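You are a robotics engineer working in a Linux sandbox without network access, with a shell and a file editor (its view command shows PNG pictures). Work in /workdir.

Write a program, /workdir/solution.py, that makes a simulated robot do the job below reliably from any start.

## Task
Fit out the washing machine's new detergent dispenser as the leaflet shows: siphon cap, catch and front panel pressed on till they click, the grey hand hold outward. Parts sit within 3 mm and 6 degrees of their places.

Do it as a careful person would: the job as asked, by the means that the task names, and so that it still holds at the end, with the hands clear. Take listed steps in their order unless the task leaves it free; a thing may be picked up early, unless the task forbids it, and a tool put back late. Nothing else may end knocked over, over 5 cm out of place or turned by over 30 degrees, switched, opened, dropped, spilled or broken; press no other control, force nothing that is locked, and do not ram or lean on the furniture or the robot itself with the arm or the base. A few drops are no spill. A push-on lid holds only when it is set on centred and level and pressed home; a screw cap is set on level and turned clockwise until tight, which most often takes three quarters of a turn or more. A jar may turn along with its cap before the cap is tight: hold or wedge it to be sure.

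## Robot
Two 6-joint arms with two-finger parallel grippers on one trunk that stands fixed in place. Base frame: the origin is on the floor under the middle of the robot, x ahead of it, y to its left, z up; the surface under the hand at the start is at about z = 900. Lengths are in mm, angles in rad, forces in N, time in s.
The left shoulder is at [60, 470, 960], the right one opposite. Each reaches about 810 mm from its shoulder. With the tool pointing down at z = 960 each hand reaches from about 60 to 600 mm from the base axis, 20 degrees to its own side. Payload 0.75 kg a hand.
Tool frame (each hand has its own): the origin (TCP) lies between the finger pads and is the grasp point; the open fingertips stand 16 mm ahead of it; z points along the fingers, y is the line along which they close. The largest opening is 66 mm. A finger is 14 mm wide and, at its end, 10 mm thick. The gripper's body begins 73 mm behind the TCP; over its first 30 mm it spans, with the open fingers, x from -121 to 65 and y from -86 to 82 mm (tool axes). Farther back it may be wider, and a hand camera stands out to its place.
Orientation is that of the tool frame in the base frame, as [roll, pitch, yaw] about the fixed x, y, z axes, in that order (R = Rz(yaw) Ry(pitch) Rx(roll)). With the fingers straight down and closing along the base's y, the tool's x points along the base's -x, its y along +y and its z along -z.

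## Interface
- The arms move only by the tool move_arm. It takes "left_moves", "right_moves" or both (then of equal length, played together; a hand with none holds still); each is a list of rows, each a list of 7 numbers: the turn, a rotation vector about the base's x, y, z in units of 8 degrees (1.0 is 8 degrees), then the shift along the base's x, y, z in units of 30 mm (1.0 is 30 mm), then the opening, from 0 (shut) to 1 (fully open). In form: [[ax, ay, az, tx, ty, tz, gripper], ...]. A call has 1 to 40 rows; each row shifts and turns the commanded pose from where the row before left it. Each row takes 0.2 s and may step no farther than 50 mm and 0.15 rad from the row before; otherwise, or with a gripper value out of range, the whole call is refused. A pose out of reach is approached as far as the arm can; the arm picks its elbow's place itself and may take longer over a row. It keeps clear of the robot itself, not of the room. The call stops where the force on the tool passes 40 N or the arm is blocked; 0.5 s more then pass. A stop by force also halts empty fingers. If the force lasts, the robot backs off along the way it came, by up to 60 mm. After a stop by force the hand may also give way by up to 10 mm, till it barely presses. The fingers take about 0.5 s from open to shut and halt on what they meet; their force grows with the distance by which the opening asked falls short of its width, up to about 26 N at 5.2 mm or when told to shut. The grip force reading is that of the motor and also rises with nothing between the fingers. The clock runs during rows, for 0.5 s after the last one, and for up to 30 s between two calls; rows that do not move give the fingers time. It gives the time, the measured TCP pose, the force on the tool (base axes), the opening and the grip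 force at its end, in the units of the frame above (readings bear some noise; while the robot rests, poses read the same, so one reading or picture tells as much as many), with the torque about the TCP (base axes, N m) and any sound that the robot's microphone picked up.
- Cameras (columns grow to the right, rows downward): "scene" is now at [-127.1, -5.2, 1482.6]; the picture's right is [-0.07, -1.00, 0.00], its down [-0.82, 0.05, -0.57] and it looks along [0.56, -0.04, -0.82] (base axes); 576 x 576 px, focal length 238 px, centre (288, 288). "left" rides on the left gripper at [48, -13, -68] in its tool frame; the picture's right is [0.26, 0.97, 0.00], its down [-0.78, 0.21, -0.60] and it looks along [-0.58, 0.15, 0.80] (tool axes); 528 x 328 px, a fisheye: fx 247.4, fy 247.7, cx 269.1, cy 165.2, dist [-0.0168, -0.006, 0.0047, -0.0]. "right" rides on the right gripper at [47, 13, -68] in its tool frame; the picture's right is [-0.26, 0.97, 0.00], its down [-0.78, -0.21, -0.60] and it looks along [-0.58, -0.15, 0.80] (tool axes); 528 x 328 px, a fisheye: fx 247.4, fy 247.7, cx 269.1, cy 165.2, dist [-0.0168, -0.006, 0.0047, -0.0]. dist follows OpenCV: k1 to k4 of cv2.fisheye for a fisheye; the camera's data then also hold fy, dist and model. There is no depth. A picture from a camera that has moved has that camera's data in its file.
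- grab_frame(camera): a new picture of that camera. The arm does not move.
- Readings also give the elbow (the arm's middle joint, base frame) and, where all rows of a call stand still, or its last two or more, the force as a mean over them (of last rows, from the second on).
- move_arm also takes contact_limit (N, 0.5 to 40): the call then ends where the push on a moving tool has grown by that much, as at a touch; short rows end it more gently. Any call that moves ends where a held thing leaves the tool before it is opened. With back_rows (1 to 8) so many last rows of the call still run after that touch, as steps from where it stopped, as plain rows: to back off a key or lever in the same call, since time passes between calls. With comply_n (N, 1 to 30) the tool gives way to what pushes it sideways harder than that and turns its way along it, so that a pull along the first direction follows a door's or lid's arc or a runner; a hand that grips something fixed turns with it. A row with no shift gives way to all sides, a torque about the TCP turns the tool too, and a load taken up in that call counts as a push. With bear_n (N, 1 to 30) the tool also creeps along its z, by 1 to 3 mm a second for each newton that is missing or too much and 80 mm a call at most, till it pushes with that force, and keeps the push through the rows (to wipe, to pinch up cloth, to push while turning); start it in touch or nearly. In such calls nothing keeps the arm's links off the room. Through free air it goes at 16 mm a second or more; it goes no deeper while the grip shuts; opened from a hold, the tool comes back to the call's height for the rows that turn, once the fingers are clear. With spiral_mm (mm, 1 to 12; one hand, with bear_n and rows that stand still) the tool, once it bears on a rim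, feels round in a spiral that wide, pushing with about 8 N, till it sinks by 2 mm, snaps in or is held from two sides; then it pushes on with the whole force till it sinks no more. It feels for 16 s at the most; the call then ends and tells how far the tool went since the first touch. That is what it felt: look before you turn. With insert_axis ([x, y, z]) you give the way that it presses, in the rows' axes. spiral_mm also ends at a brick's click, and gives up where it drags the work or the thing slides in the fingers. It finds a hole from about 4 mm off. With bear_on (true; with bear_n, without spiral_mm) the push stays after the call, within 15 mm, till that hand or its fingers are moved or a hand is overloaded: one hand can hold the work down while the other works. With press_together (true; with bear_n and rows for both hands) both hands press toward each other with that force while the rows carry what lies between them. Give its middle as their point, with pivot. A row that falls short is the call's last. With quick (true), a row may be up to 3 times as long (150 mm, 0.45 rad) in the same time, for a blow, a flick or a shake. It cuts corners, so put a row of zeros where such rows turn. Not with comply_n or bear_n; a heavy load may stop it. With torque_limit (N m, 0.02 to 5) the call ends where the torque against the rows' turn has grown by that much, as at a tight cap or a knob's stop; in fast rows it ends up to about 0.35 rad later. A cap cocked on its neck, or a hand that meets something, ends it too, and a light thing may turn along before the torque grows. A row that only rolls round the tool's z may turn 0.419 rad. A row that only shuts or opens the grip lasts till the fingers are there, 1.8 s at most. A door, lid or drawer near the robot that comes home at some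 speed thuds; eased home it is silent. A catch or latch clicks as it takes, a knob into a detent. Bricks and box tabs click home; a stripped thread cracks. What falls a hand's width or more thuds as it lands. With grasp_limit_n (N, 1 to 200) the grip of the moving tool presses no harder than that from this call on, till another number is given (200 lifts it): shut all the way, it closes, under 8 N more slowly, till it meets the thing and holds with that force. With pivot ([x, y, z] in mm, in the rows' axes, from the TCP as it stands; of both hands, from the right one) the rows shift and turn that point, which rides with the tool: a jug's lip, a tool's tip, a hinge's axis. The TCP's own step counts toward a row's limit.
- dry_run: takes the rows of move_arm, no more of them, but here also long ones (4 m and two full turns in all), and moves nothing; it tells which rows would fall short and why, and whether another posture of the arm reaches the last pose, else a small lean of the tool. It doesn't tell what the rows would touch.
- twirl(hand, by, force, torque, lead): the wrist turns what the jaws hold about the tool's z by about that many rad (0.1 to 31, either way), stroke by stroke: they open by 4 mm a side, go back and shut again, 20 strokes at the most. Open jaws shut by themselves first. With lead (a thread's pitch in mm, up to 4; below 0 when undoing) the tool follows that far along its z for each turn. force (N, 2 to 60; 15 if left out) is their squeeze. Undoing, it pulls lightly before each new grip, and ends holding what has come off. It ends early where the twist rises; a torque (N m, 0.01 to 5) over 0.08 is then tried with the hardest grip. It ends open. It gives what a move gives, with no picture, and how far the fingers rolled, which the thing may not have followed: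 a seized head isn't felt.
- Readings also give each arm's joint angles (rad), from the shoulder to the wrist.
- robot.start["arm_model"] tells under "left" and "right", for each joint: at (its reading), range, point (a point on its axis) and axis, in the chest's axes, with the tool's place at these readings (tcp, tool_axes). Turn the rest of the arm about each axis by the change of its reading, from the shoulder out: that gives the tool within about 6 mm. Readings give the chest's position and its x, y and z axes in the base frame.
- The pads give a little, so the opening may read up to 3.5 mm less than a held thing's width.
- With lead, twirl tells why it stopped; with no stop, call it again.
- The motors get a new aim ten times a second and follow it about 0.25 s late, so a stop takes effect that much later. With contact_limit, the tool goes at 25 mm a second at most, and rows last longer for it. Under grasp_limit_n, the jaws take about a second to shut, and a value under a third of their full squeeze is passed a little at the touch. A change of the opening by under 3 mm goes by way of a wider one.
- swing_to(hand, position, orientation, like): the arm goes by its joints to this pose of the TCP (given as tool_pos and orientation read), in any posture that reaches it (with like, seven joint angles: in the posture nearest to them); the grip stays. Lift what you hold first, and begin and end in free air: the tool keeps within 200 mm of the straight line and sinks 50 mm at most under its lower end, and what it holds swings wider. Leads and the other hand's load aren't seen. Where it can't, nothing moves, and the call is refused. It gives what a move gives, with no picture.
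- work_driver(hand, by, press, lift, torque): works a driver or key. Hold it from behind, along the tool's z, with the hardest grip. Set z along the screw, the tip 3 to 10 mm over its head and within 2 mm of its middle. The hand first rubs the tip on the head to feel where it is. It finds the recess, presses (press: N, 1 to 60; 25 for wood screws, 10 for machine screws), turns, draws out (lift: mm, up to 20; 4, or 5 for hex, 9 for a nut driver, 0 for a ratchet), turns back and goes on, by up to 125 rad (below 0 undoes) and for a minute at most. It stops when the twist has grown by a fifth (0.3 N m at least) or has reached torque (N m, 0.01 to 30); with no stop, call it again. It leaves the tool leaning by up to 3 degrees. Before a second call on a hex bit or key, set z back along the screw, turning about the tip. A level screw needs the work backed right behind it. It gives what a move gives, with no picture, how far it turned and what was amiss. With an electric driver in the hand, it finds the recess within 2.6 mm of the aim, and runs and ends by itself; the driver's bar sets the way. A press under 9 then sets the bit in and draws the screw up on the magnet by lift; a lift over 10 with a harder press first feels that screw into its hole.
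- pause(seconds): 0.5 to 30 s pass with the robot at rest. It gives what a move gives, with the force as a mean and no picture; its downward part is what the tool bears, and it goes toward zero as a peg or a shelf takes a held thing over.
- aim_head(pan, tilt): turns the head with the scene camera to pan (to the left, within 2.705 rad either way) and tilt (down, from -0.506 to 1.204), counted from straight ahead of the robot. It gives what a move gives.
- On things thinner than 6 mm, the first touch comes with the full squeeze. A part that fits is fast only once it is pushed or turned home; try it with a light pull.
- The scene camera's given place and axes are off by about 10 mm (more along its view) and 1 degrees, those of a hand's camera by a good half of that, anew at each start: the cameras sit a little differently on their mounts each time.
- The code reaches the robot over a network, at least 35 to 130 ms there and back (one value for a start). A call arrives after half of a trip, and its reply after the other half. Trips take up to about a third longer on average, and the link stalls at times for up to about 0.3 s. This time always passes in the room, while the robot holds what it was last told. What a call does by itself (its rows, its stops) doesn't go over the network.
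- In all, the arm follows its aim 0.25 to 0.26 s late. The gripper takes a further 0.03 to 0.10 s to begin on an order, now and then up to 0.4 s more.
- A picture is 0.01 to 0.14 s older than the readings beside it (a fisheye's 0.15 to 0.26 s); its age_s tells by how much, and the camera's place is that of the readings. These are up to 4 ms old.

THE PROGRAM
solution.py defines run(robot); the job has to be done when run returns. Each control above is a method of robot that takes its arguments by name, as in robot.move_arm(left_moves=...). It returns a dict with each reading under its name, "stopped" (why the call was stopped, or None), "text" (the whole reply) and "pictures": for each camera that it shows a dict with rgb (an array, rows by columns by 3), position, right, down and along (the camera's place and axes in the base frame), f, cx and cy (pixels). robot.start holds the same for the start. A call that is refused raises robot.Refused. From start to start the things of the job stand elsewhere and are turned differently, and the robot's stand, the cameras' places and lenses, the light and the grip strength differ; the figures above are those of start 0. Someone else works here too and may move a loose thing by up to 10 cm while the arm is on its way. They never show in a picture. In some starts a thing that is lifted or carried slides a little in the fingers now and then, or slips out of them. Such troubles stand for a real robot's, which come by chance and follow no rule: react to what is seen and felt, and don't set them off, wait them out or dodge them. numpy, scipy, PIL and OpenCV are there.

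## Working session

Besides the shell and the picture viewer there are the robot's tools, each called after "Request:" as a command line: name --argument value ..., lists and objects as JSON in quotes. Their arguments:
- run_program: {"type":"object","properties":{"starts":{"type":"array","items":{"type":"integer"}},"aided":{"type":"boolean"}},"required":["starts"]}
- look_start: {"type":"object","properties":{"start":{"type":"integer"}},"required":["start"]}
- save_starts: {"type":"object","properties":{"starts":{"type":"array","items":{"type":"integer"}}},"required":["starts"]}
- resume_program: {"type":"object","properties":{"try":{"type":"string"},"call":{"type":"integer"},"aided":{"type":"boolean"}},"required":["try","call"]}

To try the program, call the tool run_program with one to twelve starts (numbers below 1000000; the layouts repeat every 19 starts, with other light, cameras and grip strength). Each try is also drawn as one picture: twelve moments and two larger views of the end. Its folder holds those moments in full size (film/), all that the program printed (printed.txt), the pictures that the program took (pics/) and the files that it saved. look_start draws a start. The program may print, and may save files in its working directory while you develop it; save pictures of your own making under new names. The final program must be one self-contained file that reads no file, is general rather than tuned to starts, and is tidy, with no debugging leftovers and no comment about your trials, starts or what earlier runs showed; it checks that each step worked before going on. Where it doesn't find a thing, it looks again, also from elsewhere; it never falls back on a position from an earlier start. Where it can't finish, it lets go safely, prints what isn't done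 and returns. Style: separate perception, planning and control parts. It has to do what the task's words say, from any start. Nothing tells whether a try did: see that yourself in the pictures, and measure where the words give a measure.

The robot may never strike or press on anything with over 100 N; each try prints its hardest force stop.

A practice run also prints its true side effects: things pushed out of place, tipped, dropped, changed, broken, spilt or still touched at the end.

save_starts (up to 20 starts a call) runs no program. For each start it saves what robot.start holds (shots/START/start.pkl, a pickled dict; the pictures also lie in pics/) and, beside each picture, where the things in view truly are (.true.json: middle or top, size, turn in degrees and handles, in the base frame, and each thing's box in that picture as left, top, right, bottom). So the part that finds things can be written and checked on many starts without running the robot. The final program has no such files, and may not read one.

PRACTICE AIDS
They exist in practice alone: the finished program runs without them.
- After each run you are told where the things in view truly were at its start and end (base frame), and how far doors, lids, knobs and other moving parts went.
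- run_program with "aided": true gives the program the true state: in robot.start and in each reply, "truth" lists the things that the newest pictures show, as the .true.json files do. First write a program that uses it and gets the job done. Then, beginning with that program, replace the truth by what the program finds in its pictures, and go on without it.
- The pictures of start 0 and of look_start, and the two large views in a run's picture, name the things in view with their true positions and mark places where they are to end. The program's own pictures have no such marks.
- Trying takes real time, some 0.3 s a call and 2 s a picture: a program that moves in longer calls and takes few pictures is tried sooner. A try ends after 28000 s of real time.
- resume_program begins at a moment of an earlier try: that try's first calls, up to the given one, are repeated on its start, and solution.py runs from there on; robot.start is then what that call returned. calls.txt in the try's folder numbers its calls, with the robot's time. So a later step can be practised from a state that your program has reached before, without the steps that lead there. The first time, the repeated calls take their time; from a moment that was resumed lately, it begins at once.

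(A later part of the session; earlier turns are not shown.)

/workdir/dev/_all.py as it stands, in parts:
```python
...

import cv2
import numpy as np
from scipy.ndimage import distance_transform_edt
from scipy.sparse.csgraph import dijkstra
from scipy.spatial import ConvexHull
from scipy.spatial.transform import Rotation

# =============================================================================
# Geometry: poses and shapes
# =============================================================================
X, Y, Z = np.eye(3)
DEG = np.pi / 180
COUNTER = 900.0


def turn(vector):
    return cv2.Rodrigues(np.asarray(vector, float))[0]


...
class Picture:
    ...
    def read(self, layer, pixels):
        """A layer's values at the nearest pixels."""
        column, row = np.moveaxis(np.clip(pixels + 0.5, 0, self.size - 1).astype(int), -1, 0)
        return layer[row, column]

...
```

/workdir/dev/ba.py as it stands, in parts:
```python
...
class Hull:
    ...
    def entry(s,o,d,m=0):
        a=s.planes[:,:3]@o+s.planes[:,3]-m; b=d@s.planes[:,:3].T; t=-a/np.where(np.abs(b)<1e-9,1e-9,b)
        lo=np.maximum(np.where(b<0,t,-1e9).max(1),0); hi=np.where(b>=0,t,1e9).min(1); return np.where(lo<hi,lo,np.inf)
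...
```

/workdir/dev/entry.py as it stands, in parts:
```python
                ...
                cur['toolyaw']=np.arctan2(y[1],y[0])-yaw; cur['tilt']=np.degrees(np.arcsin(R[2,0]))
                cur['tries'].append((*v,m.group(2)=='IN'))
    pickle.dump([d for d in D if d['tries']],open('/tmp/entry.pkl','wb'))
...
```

```bash
cd /workdir && python3 - <<'EOF'
s=open('dev/entry.py').read()
s=s.replace("""            m=re.match(r'\\[(\\d+) t=\\d+\\] (JAM|IN)""","""            m=re.match(r'\\[(\\d+) t=\\d+\\] aligned \\[([^\\]]*)\\]',l)
            if m: al=np.array(m.group(2).split(),float)
            m=re.match(r'\\[(\\d+) t=\\d+\\] (JAM|IN)""")
s=s.replace("cur['tries'].append((*v,m.group(2)=='IN'))","cur['tries'].append((*al,m.group(2)=='IN',*v))")
s+='''
import cv2
out=[]
for kind in ('flap','siphon cap','cover','catch','front panel'):
    im=np.full((480,480,3),255,np.uint8); c=lambda p:(int(240+p[0]*60),int(240-p[1]*60))
    for k in range(-3,4): cv2.line(im,c((k,-4)),c((k,4)),(200,200,200) if k else (0,0,0)); cv2.line(im,c((-4,k)),c((4,k)),(200,200,200) if k else (0,0,0))
    for d in D:
        if d['kind']!=kind: continue
        T=np.array(d['tries'],float)[:24]; a=d['toolyaw']
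        if kind!='siphon cap': a=np.round(a/(np.pi/2))*np.pi/2
        ey=np.array([np.cos(a),np.sin(a)]); ex=np.array([-ey[1],ey[0]])
        for i,t in enumerate(T):
            p=(t[:2]@ex,t[:2]@ey)
            if t[6]: cv2.circle(im,c(p),5,(0,160,0) if i==0 else (255,100,0),-1)
            else: cv2.circle(im,c(p),4 if i==0 else 2,(0,0,255),-1 if i==0 else 1)
    cv2.putText(im,kind,(5,20),0,.6,(0,0,0),2); out.append(im)
out.append(0*out[0]); cv2.imwrite('/workdir/view/a.png',np.vstack([np.hstack(out[:3]),np.hstack(out[3:])]))
'''
open('dev/entry.py','w').write(s)
EOF
rm /tmp/entry.pkl; python3 dev/entry.py
```

```text
flap 24 [1, 1, 1, 1, 1, 2, 2, 2, 2, 2, 2, 2, 3, 3, 3, 4, 4, 5, 6, 8, 8, 12, 15, 24]
   disp nll 52.2 mean [ 0.18 -0.52] bias sd [0.75 0.73] window [0.7  1.05] noise 0.66
   tool nll 52.4 mean [-0.6   0.14] bias sd [0.47 0.77] window [1.47 0.44] noise 0.43
siphon cap 22 [1, 1, 1, 1, 1, 1, 1, 1, 1, 1, 1, 1, 2, 2, 2, 3, 5, 6, 7, 8, 13, 16]
   disp nll 36.6 mean [-0.16 -0.06] bias sd [0.89 0.69] window [1.29 0.83] noise 0.23
   tool nll 35.2 mean [-0.06  0.45] bias sd [0.68 0.7 ] window [0.93 1.05] noise 0.21
cover 22 [1, 1, 1, 1, 1, 1, 1, 1, 1, 1, 1, 1, 1, 1, 1, 1, 1, 2, 2, 3, 4, 8]
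   disp nll 22.4 mean [ 0.01 -0.09] bias sd [0.53 1.08] window [2.33 1.53] noise 0.4
   tool nll 22.3 mean [-0.26 -0.16] bias sd [0.59 1.05] window [2.22 1.53] noise 0.4
catch 22 [1, 1, 1, 1, 2, 2, 2, 2, 3, 4, 4, 5, 5, 5, 5, 7, 7, 7, 8, 8, 9, 11]
   disp nll 47.9 mean [0.4  0.22] bias sd [0.57 0.77] window [0.57 1.05] noise 0.4
   tool nll 42.4 mean [-0.93  0.17] bias sd [0.31 0.77] window [0.85 1.06] noise 0.5
front panel 22 [1, 1, 1, 1, 1, 1, 1, 1, 1, 1, 1, 1, 2, 2, 3, 3, 5, 5, 8, 14, 15, 24]
   disp nll 43.2 mean [ 0.07 -0.1 ] bias sd [1.05 0.79] window [1.08 0.91] noise 0.32
   tool nll 38.4 mean [-0.69 -0.99] bias sd [1.22 1.25] window [1.67 1.74] noise 0.3
```

View /workdir/view/a.png

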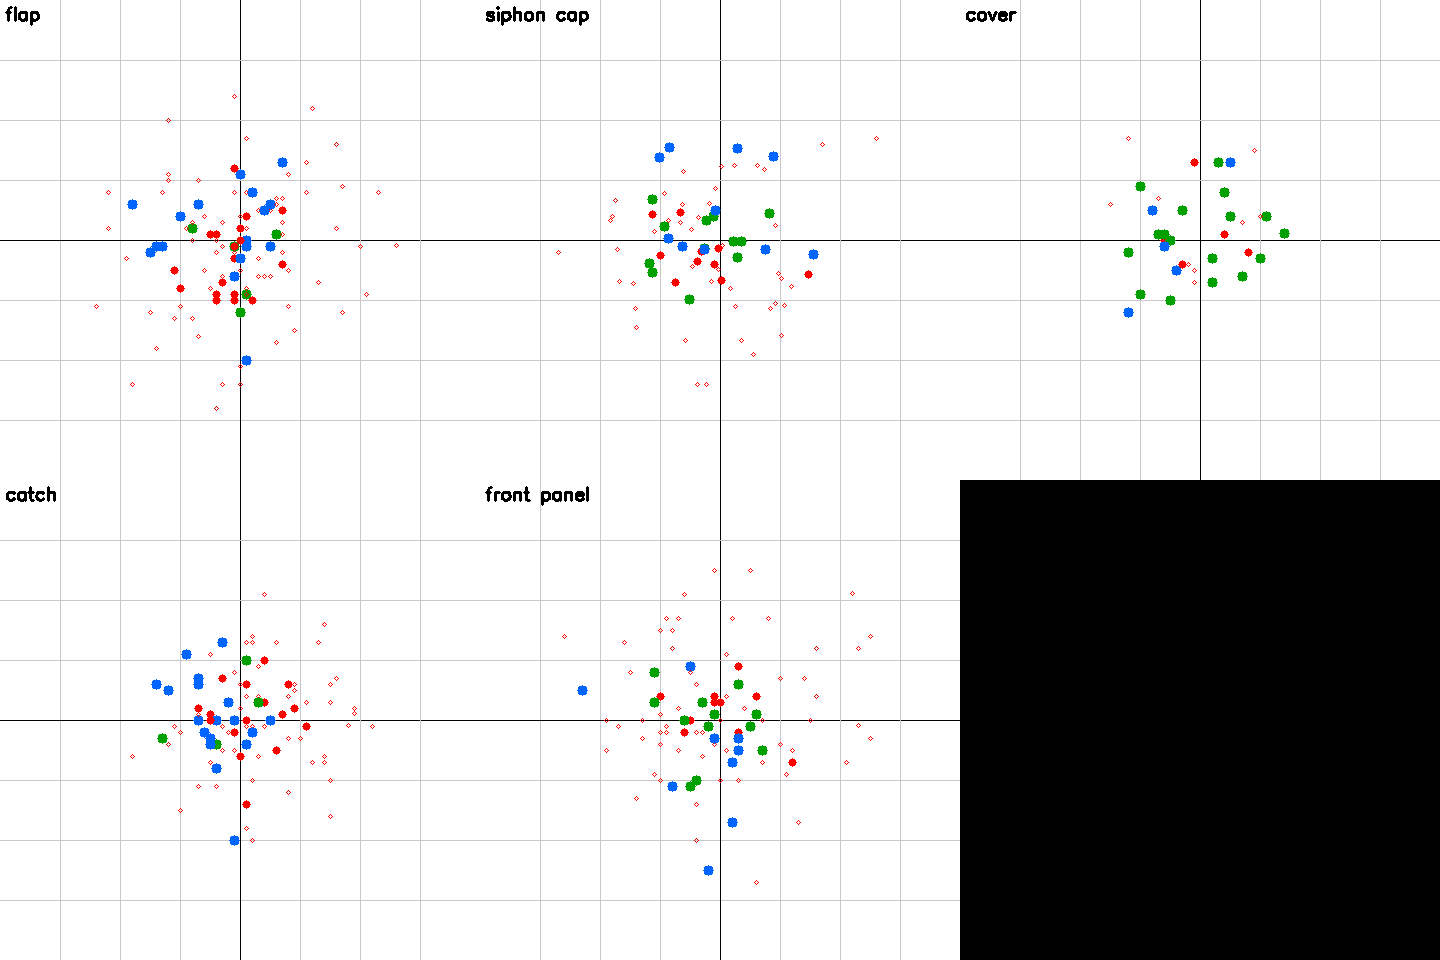

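```bash
cd /workdir && wc -l src/*.py && cat src/l_job.py
```

```text
   255 src/a_geometry.py
   131 src/b_robot.py
    69 src/c_things.py
   255 src/d_pictures.py
   371 src/e_world.py
    66 src/f_counter.py
   148 src/g_motion.py
   318 src/h_task.py
   145 src/i_arms.py
   132 src/j_skills.py
   231 src/k_hands.py
    97 src/l_job.py
  2218 total
# =============================================================================
# Control: the job
# =============================================================================
MOST_STEPS, MOST_SETBACKS, LONGEST_TIME = 50, 12, 1800


class Job:
    """Fits the parts in the leaflet's order, choosing each step from what was last seen."""

    def __init__(self, robot):
        self.world = World(robot.start)
        self.arms = Arms(robot, self.world)
        self.eyes = Eyes(robot, self.world, self.arms)
        self.hands = Hands(self.world, self.arms, self.eyes)
        self.planner, self.move, self.presses = None, None, 0
        self.to_fit, self.unsure = list(PARTS), []

    def work(self):
        self.eyes.draw_back()
        setbacks = 0
        for _ in range(MOST_STEPS):
            if not self.to_fit or setbacks == MOST_SETBACKS or self.world.time > LONGEST_TIME:
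                return
            try:
                if not self.step():
                    return
            except Setback as setback:
                setbacks += 1
                say('SETBACK', setback)  #DEV
                print(f"Setback: {setback}.")

    def step(self):
        """Take one step toward fitting the next part; False if there is none to take."""
        if not self.eyes.find_all():
            print("Not found: " + listed(self.world.lost))
            return False
        if self.world.things[self.to_fit[0]].parent is DISPENSER:
            self.check()
            return True
        self.planner = self.planner or Planner(self.world, self.eyes.counter.edge)
        move = self.planner.next_move(self.eyes.counter, self.to_fit)
        if self.eyes.wary and (move is None or not self.planner.can_take(self.to_fit[0])):
            self.eyes.wary = False
            return True
        if move is None:
            print(f"There is no way to bring the {self.to_fit[0]} to its seat.")
            return False
        say('MOVE', move.kind, move.hand, 'fits' if move.fits else '', move.goal[:2, 3], round(yaw_of(move.goal) / DEG), 'lean', round(np.arccos(-move.grip[2, 2]) / DEG))  #DEV
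        print(f"The {move.hand} hand {'fits' if move.fits else 'moves'} the {move.kind}.")
        self.move, self.presses = move, 1
        self.planner.moved[move.kind] += not move.fits
        try:
            self.hands.carry_out(move)
        except Setback:
            self.planner.avoid(move)
            raise
        return True

    def check(self):
        """Go on to the next part if this one is home, or else press it again."""
        self.eyes.wary = True
        if self.hands.sits_right(self.move):
            self.to_fit.pop(0)
        elif self.presses < len(HARDEST_PUSHES):
            print(f"The {self.move.kind} is pressed again.")
            self.presses += 1
            self.hands.press_again(self.move, HARDEST_PUSHES[self.presses - 1])
        else:
            self.unsure.append(self.to_fit.pop(0))

    def finish(self):
        """Leave the hands empty and clear, and say how far the job got."""
        for action, hand in itertools.product((self.hands.put_back, self.eyes.park), HANDS):
            try:
                action(hand)
            except (Setback, self.arms.robot.Refused) as trouble:
                print(f"While finishing: {trouble}.")
        if self.unsure:
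            print("Put in, but perhaps not home: " + listed(self.unsure))
        if self.to_fit:
            print("Not fitted: " + listed(self.to_fit))
        if not self.unsure and not self.to_fit:
            print("All parts are fitted.")


def listed(kinds):
    return ", ".join(kind.name for kind in kinds) + "."


def run(robot):
    job = Job(robot)
    try:
        job.work()
    except Exception as trouble:  # whatever it is, the hands must be left empty and clear
        traceback.print_exc(file=OUT)  #DEV
        print(f"Stopped: {trouble!r}.")
    job.finish()
```

```bash
cd /workdir && cat src/h_task.py
```

```text
# =============================================================================
# Planning: grips and moves
# =============================================================================
# The dispenser stands where only one hand reaches it, and most parts where only the other
# does. So it is drawn along the counter to a bench: a place where the parts can be fitted.
# Parts that are in the way, or that can't be taken as they must be held, are set down
# elsewhere first. Costs are counted in such extra moves.
LEANS = np.array([0, 12, -12, 24, -24, 36, -36, 48, -48]) * DEG
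HOVER = 32.0  # a hand comes straight down from this far over a grip
SLACK, RELEASE = 20.0, 10.0  # how much wider than a thing the fingers open, before and after
TOUCH_MARGIN, DRAG_MARGIN, ELBOW_ROOM = 5.0, 15.0, 40.0
DRAG_ERROR, MOST_DRAGS = 6.0, 8
UNREACHED = 6.0


@dataclass
class Move:
    """A hand takes a thing and brings it to a goal."""
    kind: Kind
    hand: str
    grip: np.ndarray  # the tool's pose in the thing's frame
    goal: np.ndarray  # the thing's pose on the counter, or in the dispenser's frame if it fits
    fits: bool = False


@functools.cache
def grips_on(kind):
    """Tool poses in a thing's frame, by grip and by its like turns, and a cost for each grip."""
    tools, costs = [], []
    flips = (0,) if 180 in kind.turns else (0, 180)
    for (*point, closing), flip, lean in itertools.product(kind.holds, flips, LEANS):
        rotation = about(Z, (closing - 90 + flip) * DEG) @ about(Y, lean) @ DOWN
        tools.append(pose(rotation=about(Z, np.array(kind.turns) * DEG))
                     @ pose(point - rotation @ PAD, rotation))
        costs.append(0.3 * lean ** 2 + (kind is DISPENSER) * 0.002 * np.hypot(*point[:2]))
    return np.array(tools), np.array(costs)[:, None]


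def strain(hand, tools, rise=HOVER):
    """The cost of working at tool poses and rise over them: high with the arm stretched."""
    joints = joints_for(hand, np.stack([tools, shifted(tools, rise * Z)]))
    room, elbow = room_in(joints).min(0), joints[..., 2].min(0)
    return np.where(room > 0.08, (0.62 / elbow) ** 5 + 0.01 / (room + 0.01), np.inf)


def grip_costs(kind, hand, places, rise=HOVER):
    """The cost of each grip and turn on a thing at each of some places."""
    tools, costs = grips_on(kind)
    total = np.full((len(places), *tools.shape[:2]), np.inf)
    near = length(places[:, :3, 3] - SHOULDER[hand]) < 700 + kind.shape.radius
    total[near] = costs + strain(hand, places[near, None, None] @ tools, rise)
    return total


@functools.cache
def seat_hindrance(kind):
    """Infinite for the grips and turns with which a part can't be left in its seat."""
    tools = pose(kind.seat + kind.regrip * Z) @ grips_on(kind)[0]
    balls = carried(tools, hand_balls(kind.width + RELEASE))
    gaps = [gaps_to(DISPENSER, pose(), balls), balls[..., 2] - balls[..., 3] - 10]
    gaps += [gaps_to(part, pose(part.seat), balls) for part in PARTS[:PARTS.index(kind) + 1]]
    return np.where(np.min(gaps, axis=(0, -1)) > 2, 0, np.inf)


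def places_on_counter(kind, edge, depth, ys, yaws):
    """A grid of places where a thing stands safely behind the counter's edge."""
    places = on_counter(*np.meshgrid(edge + np.arange(45, depth, 25), ys, np.array(yaws) * DEG))
    places = places.reshape(-1, 4, 4)
    return places[apply(places, kind.shape.corners)[..., 0].min(1) > edge + 12]


def slide(start, ends, count=13):
    """The poses on the way from a place on the counter to one or many others."""
    share = np.linspace(0, 1, count)
    x, y = (start[i, 3] + (ends[..., i, 3, None] - start[i, 3]) * share for i in (0, 1))
    return on_counter(x, y, yaw_of(start) + wrapped(yaw_of(ends) - yaw_of(start))[..., None] * share)


def floor_gap(kind, places, points):
    """How far the nearest of some points stays from a thing's footprint at each place."""
    local = apply(inverse(places), points)[..., :2]
    return length(local - np.clip(local, *kind.shape.bounds[:, :2])).min(-1)


def footprint(kind, places):
    """Points all round a thing's footprint at one place or many."""
    low, high = kind.shape.bounds[:, :2]
    xs, ys = (np.linspace(a, b, 2 + int((b - a) / 25)) for a, b in zip(low, high))
    ring = [(x, y, 5) for x in xs for y in ys if x in xs[[0, -1]] or y in ys[[0, -1]]]
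    return apply(places, ring)


class Planner:
    """Chooses the next move from where everything stands now."""

    def __init__(self, world, edge):
        self.world, self.edge = world, edge
        self.benches = places_on_counter(DISPENSER, edge, 200, range(-360, 300, 30), range(0, 360, 15))
        self.bench_seats = {}
        for kind, hand in itertools.product(PARTS, HANDS):
            astray = DRAG_ERROR * unit((self.benches[:, :3, 3] - SHOULDER[hand]) * (1, 1, 0))
            self.bench_seats[kind, hand] = self.seat_costs(
                kind, hand, shifted(self.benches, astray)).min(-1)
        self.spots, self.moved = {}, dict.fromkeys(KINDS, 0)
        self.mishaps = {(kind, hand): np.zeros(grips_on(kind)[0].shape[:2])
                        for kind in KINDS for hand in HANDS}

    @staticmethod
    def seat_costs(kind, hand, benches):
        costs = grip_costs(kind, hand, benches @ pose(kind.seat), kind.entry + 15)
        return 2 * costs + seat_hindrance(kind)

    def _clear_seat_costs(self, kind, hand, bench):
        """The cost of each grip and turn at a part's seat, with the clutter round that bench."""
        tools = bench @ pose(kind.seat) @ grips_on(kind)[0]
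        return self.seat_costs(kind, hand, bench[None])[0] + self._hindrance(
            None, hand, tools, kind.width + RELEASE, (DISPENSER, STAND, *PARTS))[0]

    def _detour(self, kind):
        """The cost of setting a part down on its way to its seat; it grows if that recurs."""
        return 1.2 + 0.5 * max(0, self.moved[kind] - 2)

    def next_move(self, counter, parts):
        """A move toward fitting these parts in turn, or None if there is none."""
        self.parts = parts
        self.obstacles = {hand: Obstacles(self.world, counter, hand, other_arm=False)
                          for hand in HANDS}
        self.takes = {(kind, hand): self._take_costs(kind, hand)
                      for kind in (DISPENSER, *parts) for hand in HANDS}
        moves = (self._first_move(bench, drag) for bench, drag in self._best_benches())
        return next((move for move in itertools.islice(moves, 30) if move), None)

    def can_take(self, kind):
        return min(self.takes[kind, hand].min() for hand in HANDS) < np.inf

    def avoid(self, move):
        """Make a grip with which a move failed dearer, and a little that hand as well."""
        same = np.abs(grips_on(move.kind)[0] - move.grip).sum((-1, -2)) < 1e-6
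        self.mishaps[move.kind, move.hand] += 0.05 + 0.2 * same

    # ---- Taking
    def _hindrance(self, kind, hand, tools, opening, without=()):
        """What other things cost a hand at these tool poses, and how near each comes."""
        balls = arm_balls(hand, joints_for(hand, tools), hand_balls(opening))
        gaps = self.obstacles[hand].gaps(balls)
        gaps = {other: gap for other, gap in gaps.items() if other not in without}
        cost = 0
        for other, gap in gaps.items():
            if other is kind or other == "counter":
                cost += np.where(gap < 2, np.inf, 0)
            else:
                cost += np.where(gap < TOUCH_MARGIN, 1.5 if other in self.parts else np.inf,
                                 0.3 * ramp(-gap, -20, -TOUCH_MARGIN))
        return cost, gaps

    def _take_costs(self, kind, hand):
        """The cost of each grip and turn; a hand that holds something has only the one it has."""
        world, grips = self.world, grips_on(kind)[0]
        if world.things[kind].parent in HANDS or world.held_by(hand):
            apart = np.abs(grips @ world.local(kind) - np.eye(4))[..., :3, :3].sum((-1, -2))
            return np.where((apart == apart.min()) & (world.held_by(hand) is kind), 0, np.inf)
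        place = world.place(kind)
        costs = grip_costs(kind, hand, place[None])[0] + self.mishaps[kind, hand]
        reached = np.isfinite(costs)
        costs[reached] += self._hindrance(kind, hand, place @ grips_on(kind)[0][reached],
                                          kind.width + SLACK)[0]
        return costs

    def _unless_blocked(self, move, keep_free, bench, waiting):
        """The move itself, or one that clears away a part that the hand would touch."""
        kind, tool = move.kind, self.world.place(move.kind) @ move.grip
        gaps = self._hindrance(kind, move.hand, tool, kind.width + SLACK, (kind,))[1]
        blockers = [other for other in self.parts if gaps.get(other, np.inf) < TOUCH_MARGIN]
        if not blockers or self.world.held_by(move.hand):
            return move
        hand = carried(tool, hand_balls(kind.width + SLACK))[:, :3]
        keep_free = np.vstack([keep_free, hand[hand[:, 2] < COUNTER + 110]])
        return self._set_aside(blockers[0], keep_free, bench, (*waiting, kind))

    # ---- The bench
    def _outlook(self, kind, benches, seats):
        """What it will cost to fit a part at each bench, given the costs at its seat."""
        takes = {hand: self.takes[kind, hand].min(-1) for hand in HANDS}
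        seat = apply(benches, kind.seat)
        options = [UNREACHED + length(seat - self.world.place(kind)[:3, 3]) / 200]
        for hand in HANDS:
            options.append((takes[hand] + seats[hand]).min(-1))
            if kind is not FLAP:
                take = min(takes[hand].min(), 1.3 + takes[OTHER[hand]].min())
                options.append(self._detour(kind) + take + seats[hand].min(-1))
        return np.min(options, axis=0)

    def _best_benches(self):
        """Benches with the drag that leads there (None: it stands there), the cheapest first."""
        here = self.world.place(DISPENSER)
        stay = sum(self._outlook(kind, here[None], {
            hand: self._clear_seat_costs(kind, hand, here)[None].min(-1) for hand in HANDS})[0]
            for kind in self.parts)
        costs = sum(self._outlook(kind, self.benches, {
            hand: self.bench_seats[kind, hand] for hand in HANDS}) for kind in self.parts)
        far = (length(self.benches[:, :3, 3] - here[:3, 3])
               + 150 * np.abs(wrapped(yaw_of(self.benches) - yaw_of(here))))
        worth = (far > 3 * DRAG_ERROR) & (self.moved[DISPENSER] < MOST_DRAGS)
        costs += np.where(worth, 0.8 + 0.3 * self.moved[DISPENSER] + 0.001 * far, np.inf)
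        for kind, gap in self._swept(self.benches).items():
            costs += np.where(gap < 0, 1.1 if kind in self.parts else np.inf,
                              0.3 * ramp(-gap, -20, 0))
        checked = [(stay, here, None)]
        for index in np.argsort(costs):
            while checked and checked[0][0] <= costs[index]:
                yield checked.pop(0)[1:]
            if costs[index] == np.inf:
                return
            cost, drag = self._drag(self.benches[index])
            if drag:
                checked.append((costs[index] + cost, drag.goal, drag))
                checked.sort(key=lambda option: option[0])

    def _swept(self, benches):
        """The room to spare between each obstacle and the dispenser on its way to benches."""
        obstacles, ways = self.obstacles["left"], slide(self.world.place(DISPENSER), benches)
        ring = footprint(DISPENSER, ways)
        gaps = {kind: floor_gap(DISPENSER, ways, footprint(kind, obstacles.things[kind]))
                for kind in (STAND, *self.parts) if self.world.things[kind].parent is None}
        gaps["clutter"] = obstacles.counter.distance(ring).min(-1)
        gaps["edge"] = ring[..., 0].min(-1) - self.edge + 25
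        margins = np.linspace(0, 4 * DRAG_MARGIN, ways.shape[-3])
        return {obstacle: (gap - np.minimum(np.maximum(gap[..., :1] - 3, margins),
                                            DRAG_MARGIN))[..., 1:].min(-1)
                for obstacle, gap in gaps.items()}

    def _drag(self, bench):
        """The cost of the best grip for drawing the dispenser to a bench, and that move."""
        best, grips = (np.inf, None), grips_on(DISPENSER)[0][:, 0]
        way = slide(self.world.place(DISPENSER), bench, 7)
        for hand in HANDS:
            costs = self.takes[DISPENSER, hand][:, 0].copy()
            usable = np.isfinite(costs)
            costs[usable] += strain(hand, bench @ grips[usable])
            for index in np.argsort(costs)[:6]:
                if costs[index] >= best[0]:
                    break
                tools = way @ grips[index]
                cost = costs[index] + strain(hand, tools[1:-1], 0).max() / 2 + self._hindrance(
                    None, hand, tools, DISPENSER.width + SLACK, (DISPENSER, *PARTS))[0].max()
                if cost < best[0] and np.abs(np.diff(joints_for(hand, tools)[:, 5])).max() < 2:
                    best = cost, Move(DISPENSER, hand, grips[index], bench)
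        return best

    def _first_move(self, bench, drag):
        way = slide(self.world.place(DISPENSER), bench)
        keep_free = footprint(DISPENSER, way).reshape(-1, 3)
        if drag is None:
            return self._toward_seat(self.parts[0], keep_free, bench)
        blockers = [kind for kind, gap in self._swept(bench).items() if gap < 0]
        if not blockers:
            return self._unless_blocked(drag, keep_free, bench, ())
        moves = (self._set_aside(kind, keep_free, bench) for kind in blockers)
        return next((move for move in moves if move), None)

    # ---- The parts
    def _toward_seat(self, kind, keep_free, bench):
        """Fit a part, or else set it down where it can be taken as its seat needs."""
        best, grips = (np.inf, None), grips_on(kind)[0]
        for hand in HANDS:
            seats, takes = self._clear_seat_costs(kind, hand, bench), self.takes[kind, hand]
            costs = takes[:, :, None] + seats[:, None]
            grip, taken, left = np.unravel_index(costs.argmin(), costs.shape)
            if costs.min() < best[0]:
                goal = pose(kind.seat) @ grips[grip, left] @ inverse(grips[grip, taken])
                best = costs.min(), Move(kind, hand, grips[grip, taken], goal, fits=True)
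        if best[0] > 1.5:
            under = min(best[0] - self._detour(kind), UNREACHED)
            move = self._set_aside(kind, keep_free, bench, under=under)
            if move:
                return move
        return best[1] and self._unless_blocked(best[1], keep_free, bench, ())

    def _spots(self, kind):
        """Places to set a part down, and the cost of each hand's grips there."""
        if kind not in self.spots:
            spots = places_on_counter(kind, self.edge, 280, range(-780, 400, 30),
                                      range(0, 360 // len(kind.turns), 30))
            self.spots[kind] = spots, {hand: grip_costs(kind, hand, spots) for hand in HANDS}
        return self.spots[kind]

    def _set_aside(self, kind, keep_free, bench, waiting=(), under=np.inf):
        """A move of a part to a free place from which it is cheap to fit, or None."""
        if kind in waiting or kind is FLAP:  # the flap can't stand without its stand
            return None
        (spots, grip_cost), grips = self._spots(kind), grips_on(kind)[0]
        obstacles = self.obstacles["left"]
        later = np.min([(grip_cost[hand].min(-1)
                         + self._clear_seat_costs(kind, hand, bench).min(-1)).min(-1)
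                        for hand in HANDS], axis=0)
        taken = np.vstack([keep_free] + [footprint(other, place) for other, place
                                         in obstacles.things.items() if other is not kind])
        room = np.minimum(floor_gap(kind, spots, taken),
                          obstacles.counter.distance(footprint(kind, spots)).min(-1))
        room[floor_gap(DISPENSER, bench, spots[:, None, :3, 3]) < 1] = 0
        costs = np.minimum(later, UNREACHED)
        costs += np.where(room < 25, np.inf, ramp(-room, -ELBOW_ROOM, -25))
        costs += 0.001 * length(spots[:, :3, 3] - self.world.place(kind)[:3, 3])
        costs = np.array([costs[:, None] + self.takes[kind, hand].min(-1) + grip_cost[hand].min(-1)
                          for hand in HANDS])
        for index in np.argsort(costs, axis=None)[:200]:
            side, spot, grip = np.unravel_index(index, costs.shape)
            if not costs[side, spot, grip] < under:
                break
            hand = HANDS[side]
            tool = spots[spot] @ grips[grip, grip_cost[hand][spot, grip].argmin()]
            if self._hindrance(None, hand, tool, kind.width + SLACK, (kind,))[0] < 1:
                held = grips[grip, self.takes[kind, hand][grip].argmin()]
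                move = Move(kind, hand, held, tool @ inverse(held))
                return self._unless_blocked(move, keep_free, bench, waiting)
        return None
```

```bash
cd /workdir && cat src/k_hands.py
```

```text
# =============================================================================
# Control: handling
# =============================================================================
# Where to aim beside the seat at each try: a spiral, from its middle outward.
ENTRY_AIMS = [0.55 * np.sqrt(count) * about(Z, 2.4 * count)[:, 0] for count in range(24)]
ENTRY_HOVER, ENTRY_DEPTH = 4.5, 9.0  # aimed at, over and under the rim of a part's guides
ON_RIM, ENTERED = 3.2, 5.85  # a part that seems to be less deep is on the rim; deeper, it is in
LIGHT_PUSH, FIRST_PUSH = 2.5, 7  # N
HARDEST_PUSHES = (11, 15, 19, 23)  # at the first press, and at each that follows
FINGER_ROOM = 4.0  # fingers that open closer to the dispenser's walls may wedge between them
SAFE_HEIGHT = COUNTER + 110


class Hands:
    """Takes things, and draws them along, sets them down or fits them."""

    def __init__(self, world, arms, eyes):
        self.world, self.arms, self.eyes = world, arms, eyes
        self.way_back = {}  # for each hand, the move that undoes its last pick

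    def carry_out(self, move):
        hand, kind = move.hand, move.kind
        self.eyes.park(OTHER[hand])
        with self.clear_on_setback(move):
            if self.world.held_by(hand) is not kind:
                self.take(move)
                if kind is not DISPENSER:
                    self.way_back[hand] = Move(kind, hand, move.grip, self.world.place(kind))
                    self.arms.rise(hand, HOVER)
                    self.eyes.confirm(hand, kind)
            (self.drag if kind is DISPENSER else self.fit if move.fits else self.set_down)(move)

    def press_again(self, move, hardest):
        """Take a part that stands in its guides, high enough for the fingers to stay clear
        of the dispenser's walls, and press it home."""
        move = replace(move, grip=shifted(move.grip, move.kind.regrip * Z))
        self.eyes.park(OTHER[move.hand])
        with self.clear_on_setback(move):
            self.take(move)
            self.press_home(move, hardest)
            self.let_go(move, LIGHT_PUSH)

    def put_back(self, hand):
        """Set down what a hand still holds where it came from."""
        if self.world.held_by(hand) in PARTS:
            self.set_down(self.way_back[hand])

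    @contextlib.contextmanager
    def clear_on_setback(self, move):
        try:
            yield
        except Setback:
            self.get_clear(move)
            raise

    def get_clear(self, move):
        """After a setback, raise the hand. It keeps hold of a part, unless that is in its guides."""
        world, arms, hand, kind = self.world, self.arms, move.hand, move.kind
        if arms.has_lost(hand):
            world.forget(kind)
        if world.held_by(hand) is None:
            arms.open_to(hand, max(kind.width + RELEASE, world.opening[hand]))
        elif kind is DISPENSER or move.fits and self._has_entered(move):
            self.let_go(move)
        tool = world.tool(hand)
        rise = SAFE_HEIGHT - tool[2, 3]
        if rise > 0:
            arms.travel(hand, np.array([overhead(hand, tool, height)
                                        for height in (0, min(HOVER, rise), rise)]), pace=15.0)

    def take(self, move):
        """Come down on a thing, looking at it on the way, and shut the fingers on it."""
        world, arms, hand, kind = self.world, self.arms, move.hand, move.kind
        planned = tool = world.place(kind) @ move.grip
        for rise in (75, HOVER):
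            self.eyes.go(hand, overhead(hand, tool, rise))
            arms.open_to(hand, kind.width + (RELEASE if world.things[kind].parent else SLACK))
            self.eyes.confirm(hand, kind)
            tool = world.place(kind) @ move.grip
            if length(step_between(planned, tool) * (1, 1, 1, 100, 100, 100)) > 35:
                raise Setback(f"the {kind} has been moved")
        arms.settle(hand, shifted(tool, 20 * Z), sideways=2.0, height=4.0)
        if not arms.settle(hand, tool, sideways=1.4, height=1.6):
            raise Setback(f"the hand did not get to the {kind}")
        self.eyes.confirm(hand, kind)
        arms.open_to(hand, 0)
        say('closed', world.opening[hand], arms.reply[f'{hand}_gripper_force'])  #DEV
        if abs(world.opening[hand] + 0.7 - kind.width) > min(3, kind.width / 2):
            world.things[kind].seen = 0
            raise Setback(f"the fingers did not close on the {kind}")
        world.attach(kind, hand, move.grip)

    def let_go(self, move, push=0.0):
        """Open the fingers and rise. After a press, a light push keeps them from lifting the part."""
        hand, arms = move.hand, self.arms
        arms.push(hand, push)
        arms.open_to(hand, move.kind.width + RELEASE)
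        self.world.detach(move.kind, move.goal if move.fits else None)
        arms.rise(hand, HOVER)

    def drag(self, move):
        world, hand = self.world, move.hand
        way = slide(world.place(DISPENSER), move.goal)
        tools = shifted(way @ inverse(world.local(DISPENSER)), -1.5 * Z)
        self.arms.move(hand, tools[1:], pace=12.0, free=False)
        self.let_go(move)
        self.eyes.confirm(hand, DISPENSER)

    def set_down(self, move):
        world, hand, kind = self.world, move.hand, move.kind
        self.eyes.go(hand, overhead(hand, move.goal @ inverse(world.local(kind)), HOVER), pace=25.0)
        self.eyes.confirm(hand, kind)
        tool = move.goal @ inverse(world.local(kind))
        self.arms.settle(hand, shifted(tool, 8 * Z), sideways=3.0, height=2.5)
        self.arms.nod(hand, COUNTER - 4 - world.place(kind)[2, 3])
        self.let_go(move)
        self.eyes.confirm(hand, kind)

    # ---- Fitting
    def _over_seat(self, move, rise):
        """The tool's pose with the held part so far over its seat."""
        return (self.world.place(DISPENSER) @ shifted(move.goal, rise * Z)
                @ inverse(self.world.local(move.kind)))

    def _off_seat(self, move):
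        """How far the part is from its seat: sideways, in height and by what angle."""
        world = self.world
        step = step_between(world.place(DISPENSER) @ move.goal, world.place(move.kind))
        return length(step[:2]), step[2], length(step[3:5] if move.kind is CAP else step[3:])

    def _has_entered(self, move):
        aside, over, _ = self._off_seat(move)
        return aside < 10 and move.kind.entry - over > ENTERED

    def _lower(self, move, depth):
        """Aim the part this deep under the rim of its guides, and give how deep it gets."""
        self.arms.nod(move.hand, move.kind.entry - depth - self._off_seat(move)[1])
        return move.kind.entry - self._off_seat(move)[1]

    def tell(self, move, what):  #DEV
        world = self.world  #DEV
        e = step_between(move.goal, inverse(world.place(DISPENSER)) @ world.place(move.kind)) * K6  #DEV
        say(what, e, 'F', np.array(self.arms.reply[f'{move.hand}_contact_force']), world.opening[move.hand])  #DEV
  #DEV
    def fit(self, move):
        hand, kind = move.hand, move.kind
        self.arms.latched = False
        self.eyes.go(hand, overhead(hand, self._over_seat(move, kind.entry), 35), pace=25.0)
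        self.eyes.confirm(hand, kind, DISPENSER)
        if strain(hand, self._over_seat(move, 0), kind.entry + 14) == np.inf:
            raise Setback(f"the {kind} can't reach its seat as it is held")
        self.arms.settle(hand, self._over_seat(move, kind.entry + 14), sideways=3.0, height=3.0)
        if not any(self.enter(move, aim) for aim in ENTRY_AIMS):
            if kind is not FLAP:  # the others can be stood up again, to be taken anew
                self.get_clear(move)
                self.put_back(hand)
            raise Setback(f"the {kind} does not go in")
        rise = self._cramped(move) if kind.clicks and not self.arms.latched else 0
        if rise:  # it is pressed home with a higher grip
            self._slide_down(move, rise)
            self.let_go(move)
        else:
            self.press_home(move, HARDEST_PUSHES[0])
            self.let_go(move, LIGHT_PUSH)

    def _cramped(self, move):
        """How far over its seat the part must stay for the fingers to have room."""
        kind, rises = move.kind, np.arange(0, move.kind.entry - ENTERED)
        tools = shifted(move.goal, rises[:, None] * Z) @ inverse(self.world.local(kind))
        gaps = gaps_to(DISPENSER, pose(), carried(tools, hand_balls(kind.width + RELEASE))).min(-1)
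        say('gaps', kind, gaps[:12].round(1))  #DEV
        return rises[np.argmax(gaps >= min(FINGER_ROOM, gaps.max()))]

    def enter(self, move, aim):
        """Bring the part just over its guides and lower it into them. If it stops on their
        rim, or only turns in the fingers, lift it off again and give False."""
        world, arms, hand, kind = self.world, self.arms, move.hand, move.kind
        for looks in range(5):
            self.eyes.confirm(hand, kind, DISPENSER)
            level = shifted(self._over_seat(move, kind.entry - 2), aim)
            hover = tool_at(hand, joints_for(hand, level) + nod_step(hand, level, ENTRY_HOVER + 2))
            foot = world.local(kind)[:3, 3]
            if np.less(arms.miss(hand, hover, foot), (1.0 + 0.1 * looks, 2.5, DEG)).all():
                break
            arms.settle(hand, hover, sideways=0.8, height=2.0, point=foot)
        self.tell(move, 'aligned')  #DEV
        depth = self._lower(move, ENTRY_DEPTH)
        in_doubt = ON_RIM < depth <= ENTERED  # friction may be all that holds it up
        in_doubt and self.tell(move, f'DOUBT {kind}')  #DEV
        stuck = in_doubt and self._lower(move, ENTRY_DEPTH + 4) < depth + 2
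        entered = self._has_entered(move) and not stuck
        self.tell(move, f'IN {kind}' if entered else f'JAM {kind}')  #DEV
        world.loosen(DISPENSER, TOUCHED_DOUBT)
        if arms.latched or entered and not world.has_pivoted(self.eyes.picture(hand), kind):
            return True
        self._lower(move, -ENTRY_HOVER)
        return False

    def _slide_down(self, move, rise):
        """Lower the part along its guides till it is aimed so far over its seat."""
        world = self.world
        aside = (world.place(move.kind) - world.place(DISPENSER) @ move.goal)[:3, 3] * (1, 1, 0)
        if self._off_seat(move)[1] > rise + 1:
            self.arms.move(move.hand, [shifted(self._over_seat(move, rise), aside)], 4.0, free=False)
        self.tell(move, 'down')  #DEV

    def press_home(self, move, hardest):
        """Slide the part down its guides, and push harder and harder till it is home."""
        arms, hand, kind = self.arms, move.hand, move.kind
        if not arms.latched:
            self._slide_down(move, -2)
        for force in range(FIRST_PUSH, hardest + 1, 4):
            home = arms.latched if kind.clicks else self._off_seat(move)[1] < 1.5
            if home or not arms.push(hand, force):
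                break
            self.tell(move, f'push {force}')  #DEV

    def sits_right(self, move):
        """Whether the part that was let go is seen in its seat, and has clicked if it must."""
        world, kind = self.world, move.kind
        seen = self.eyes.sees_in_dispenser(move.hand, kind)
        self.tell(move, f'SEATED {move.kind} {seen} {self.arms.latched}')  #DEV
        if kind.clicks and self.arms.latched:
            return True
        if not seen:
            world.forget(kind)
            raise Setback(f"the {kind} is not in its seat")
        aside, over, angle = self._off_seat(move)
        return not kind.clicks and aside < 3 and over < 3 and angle < 5 * DEG
```

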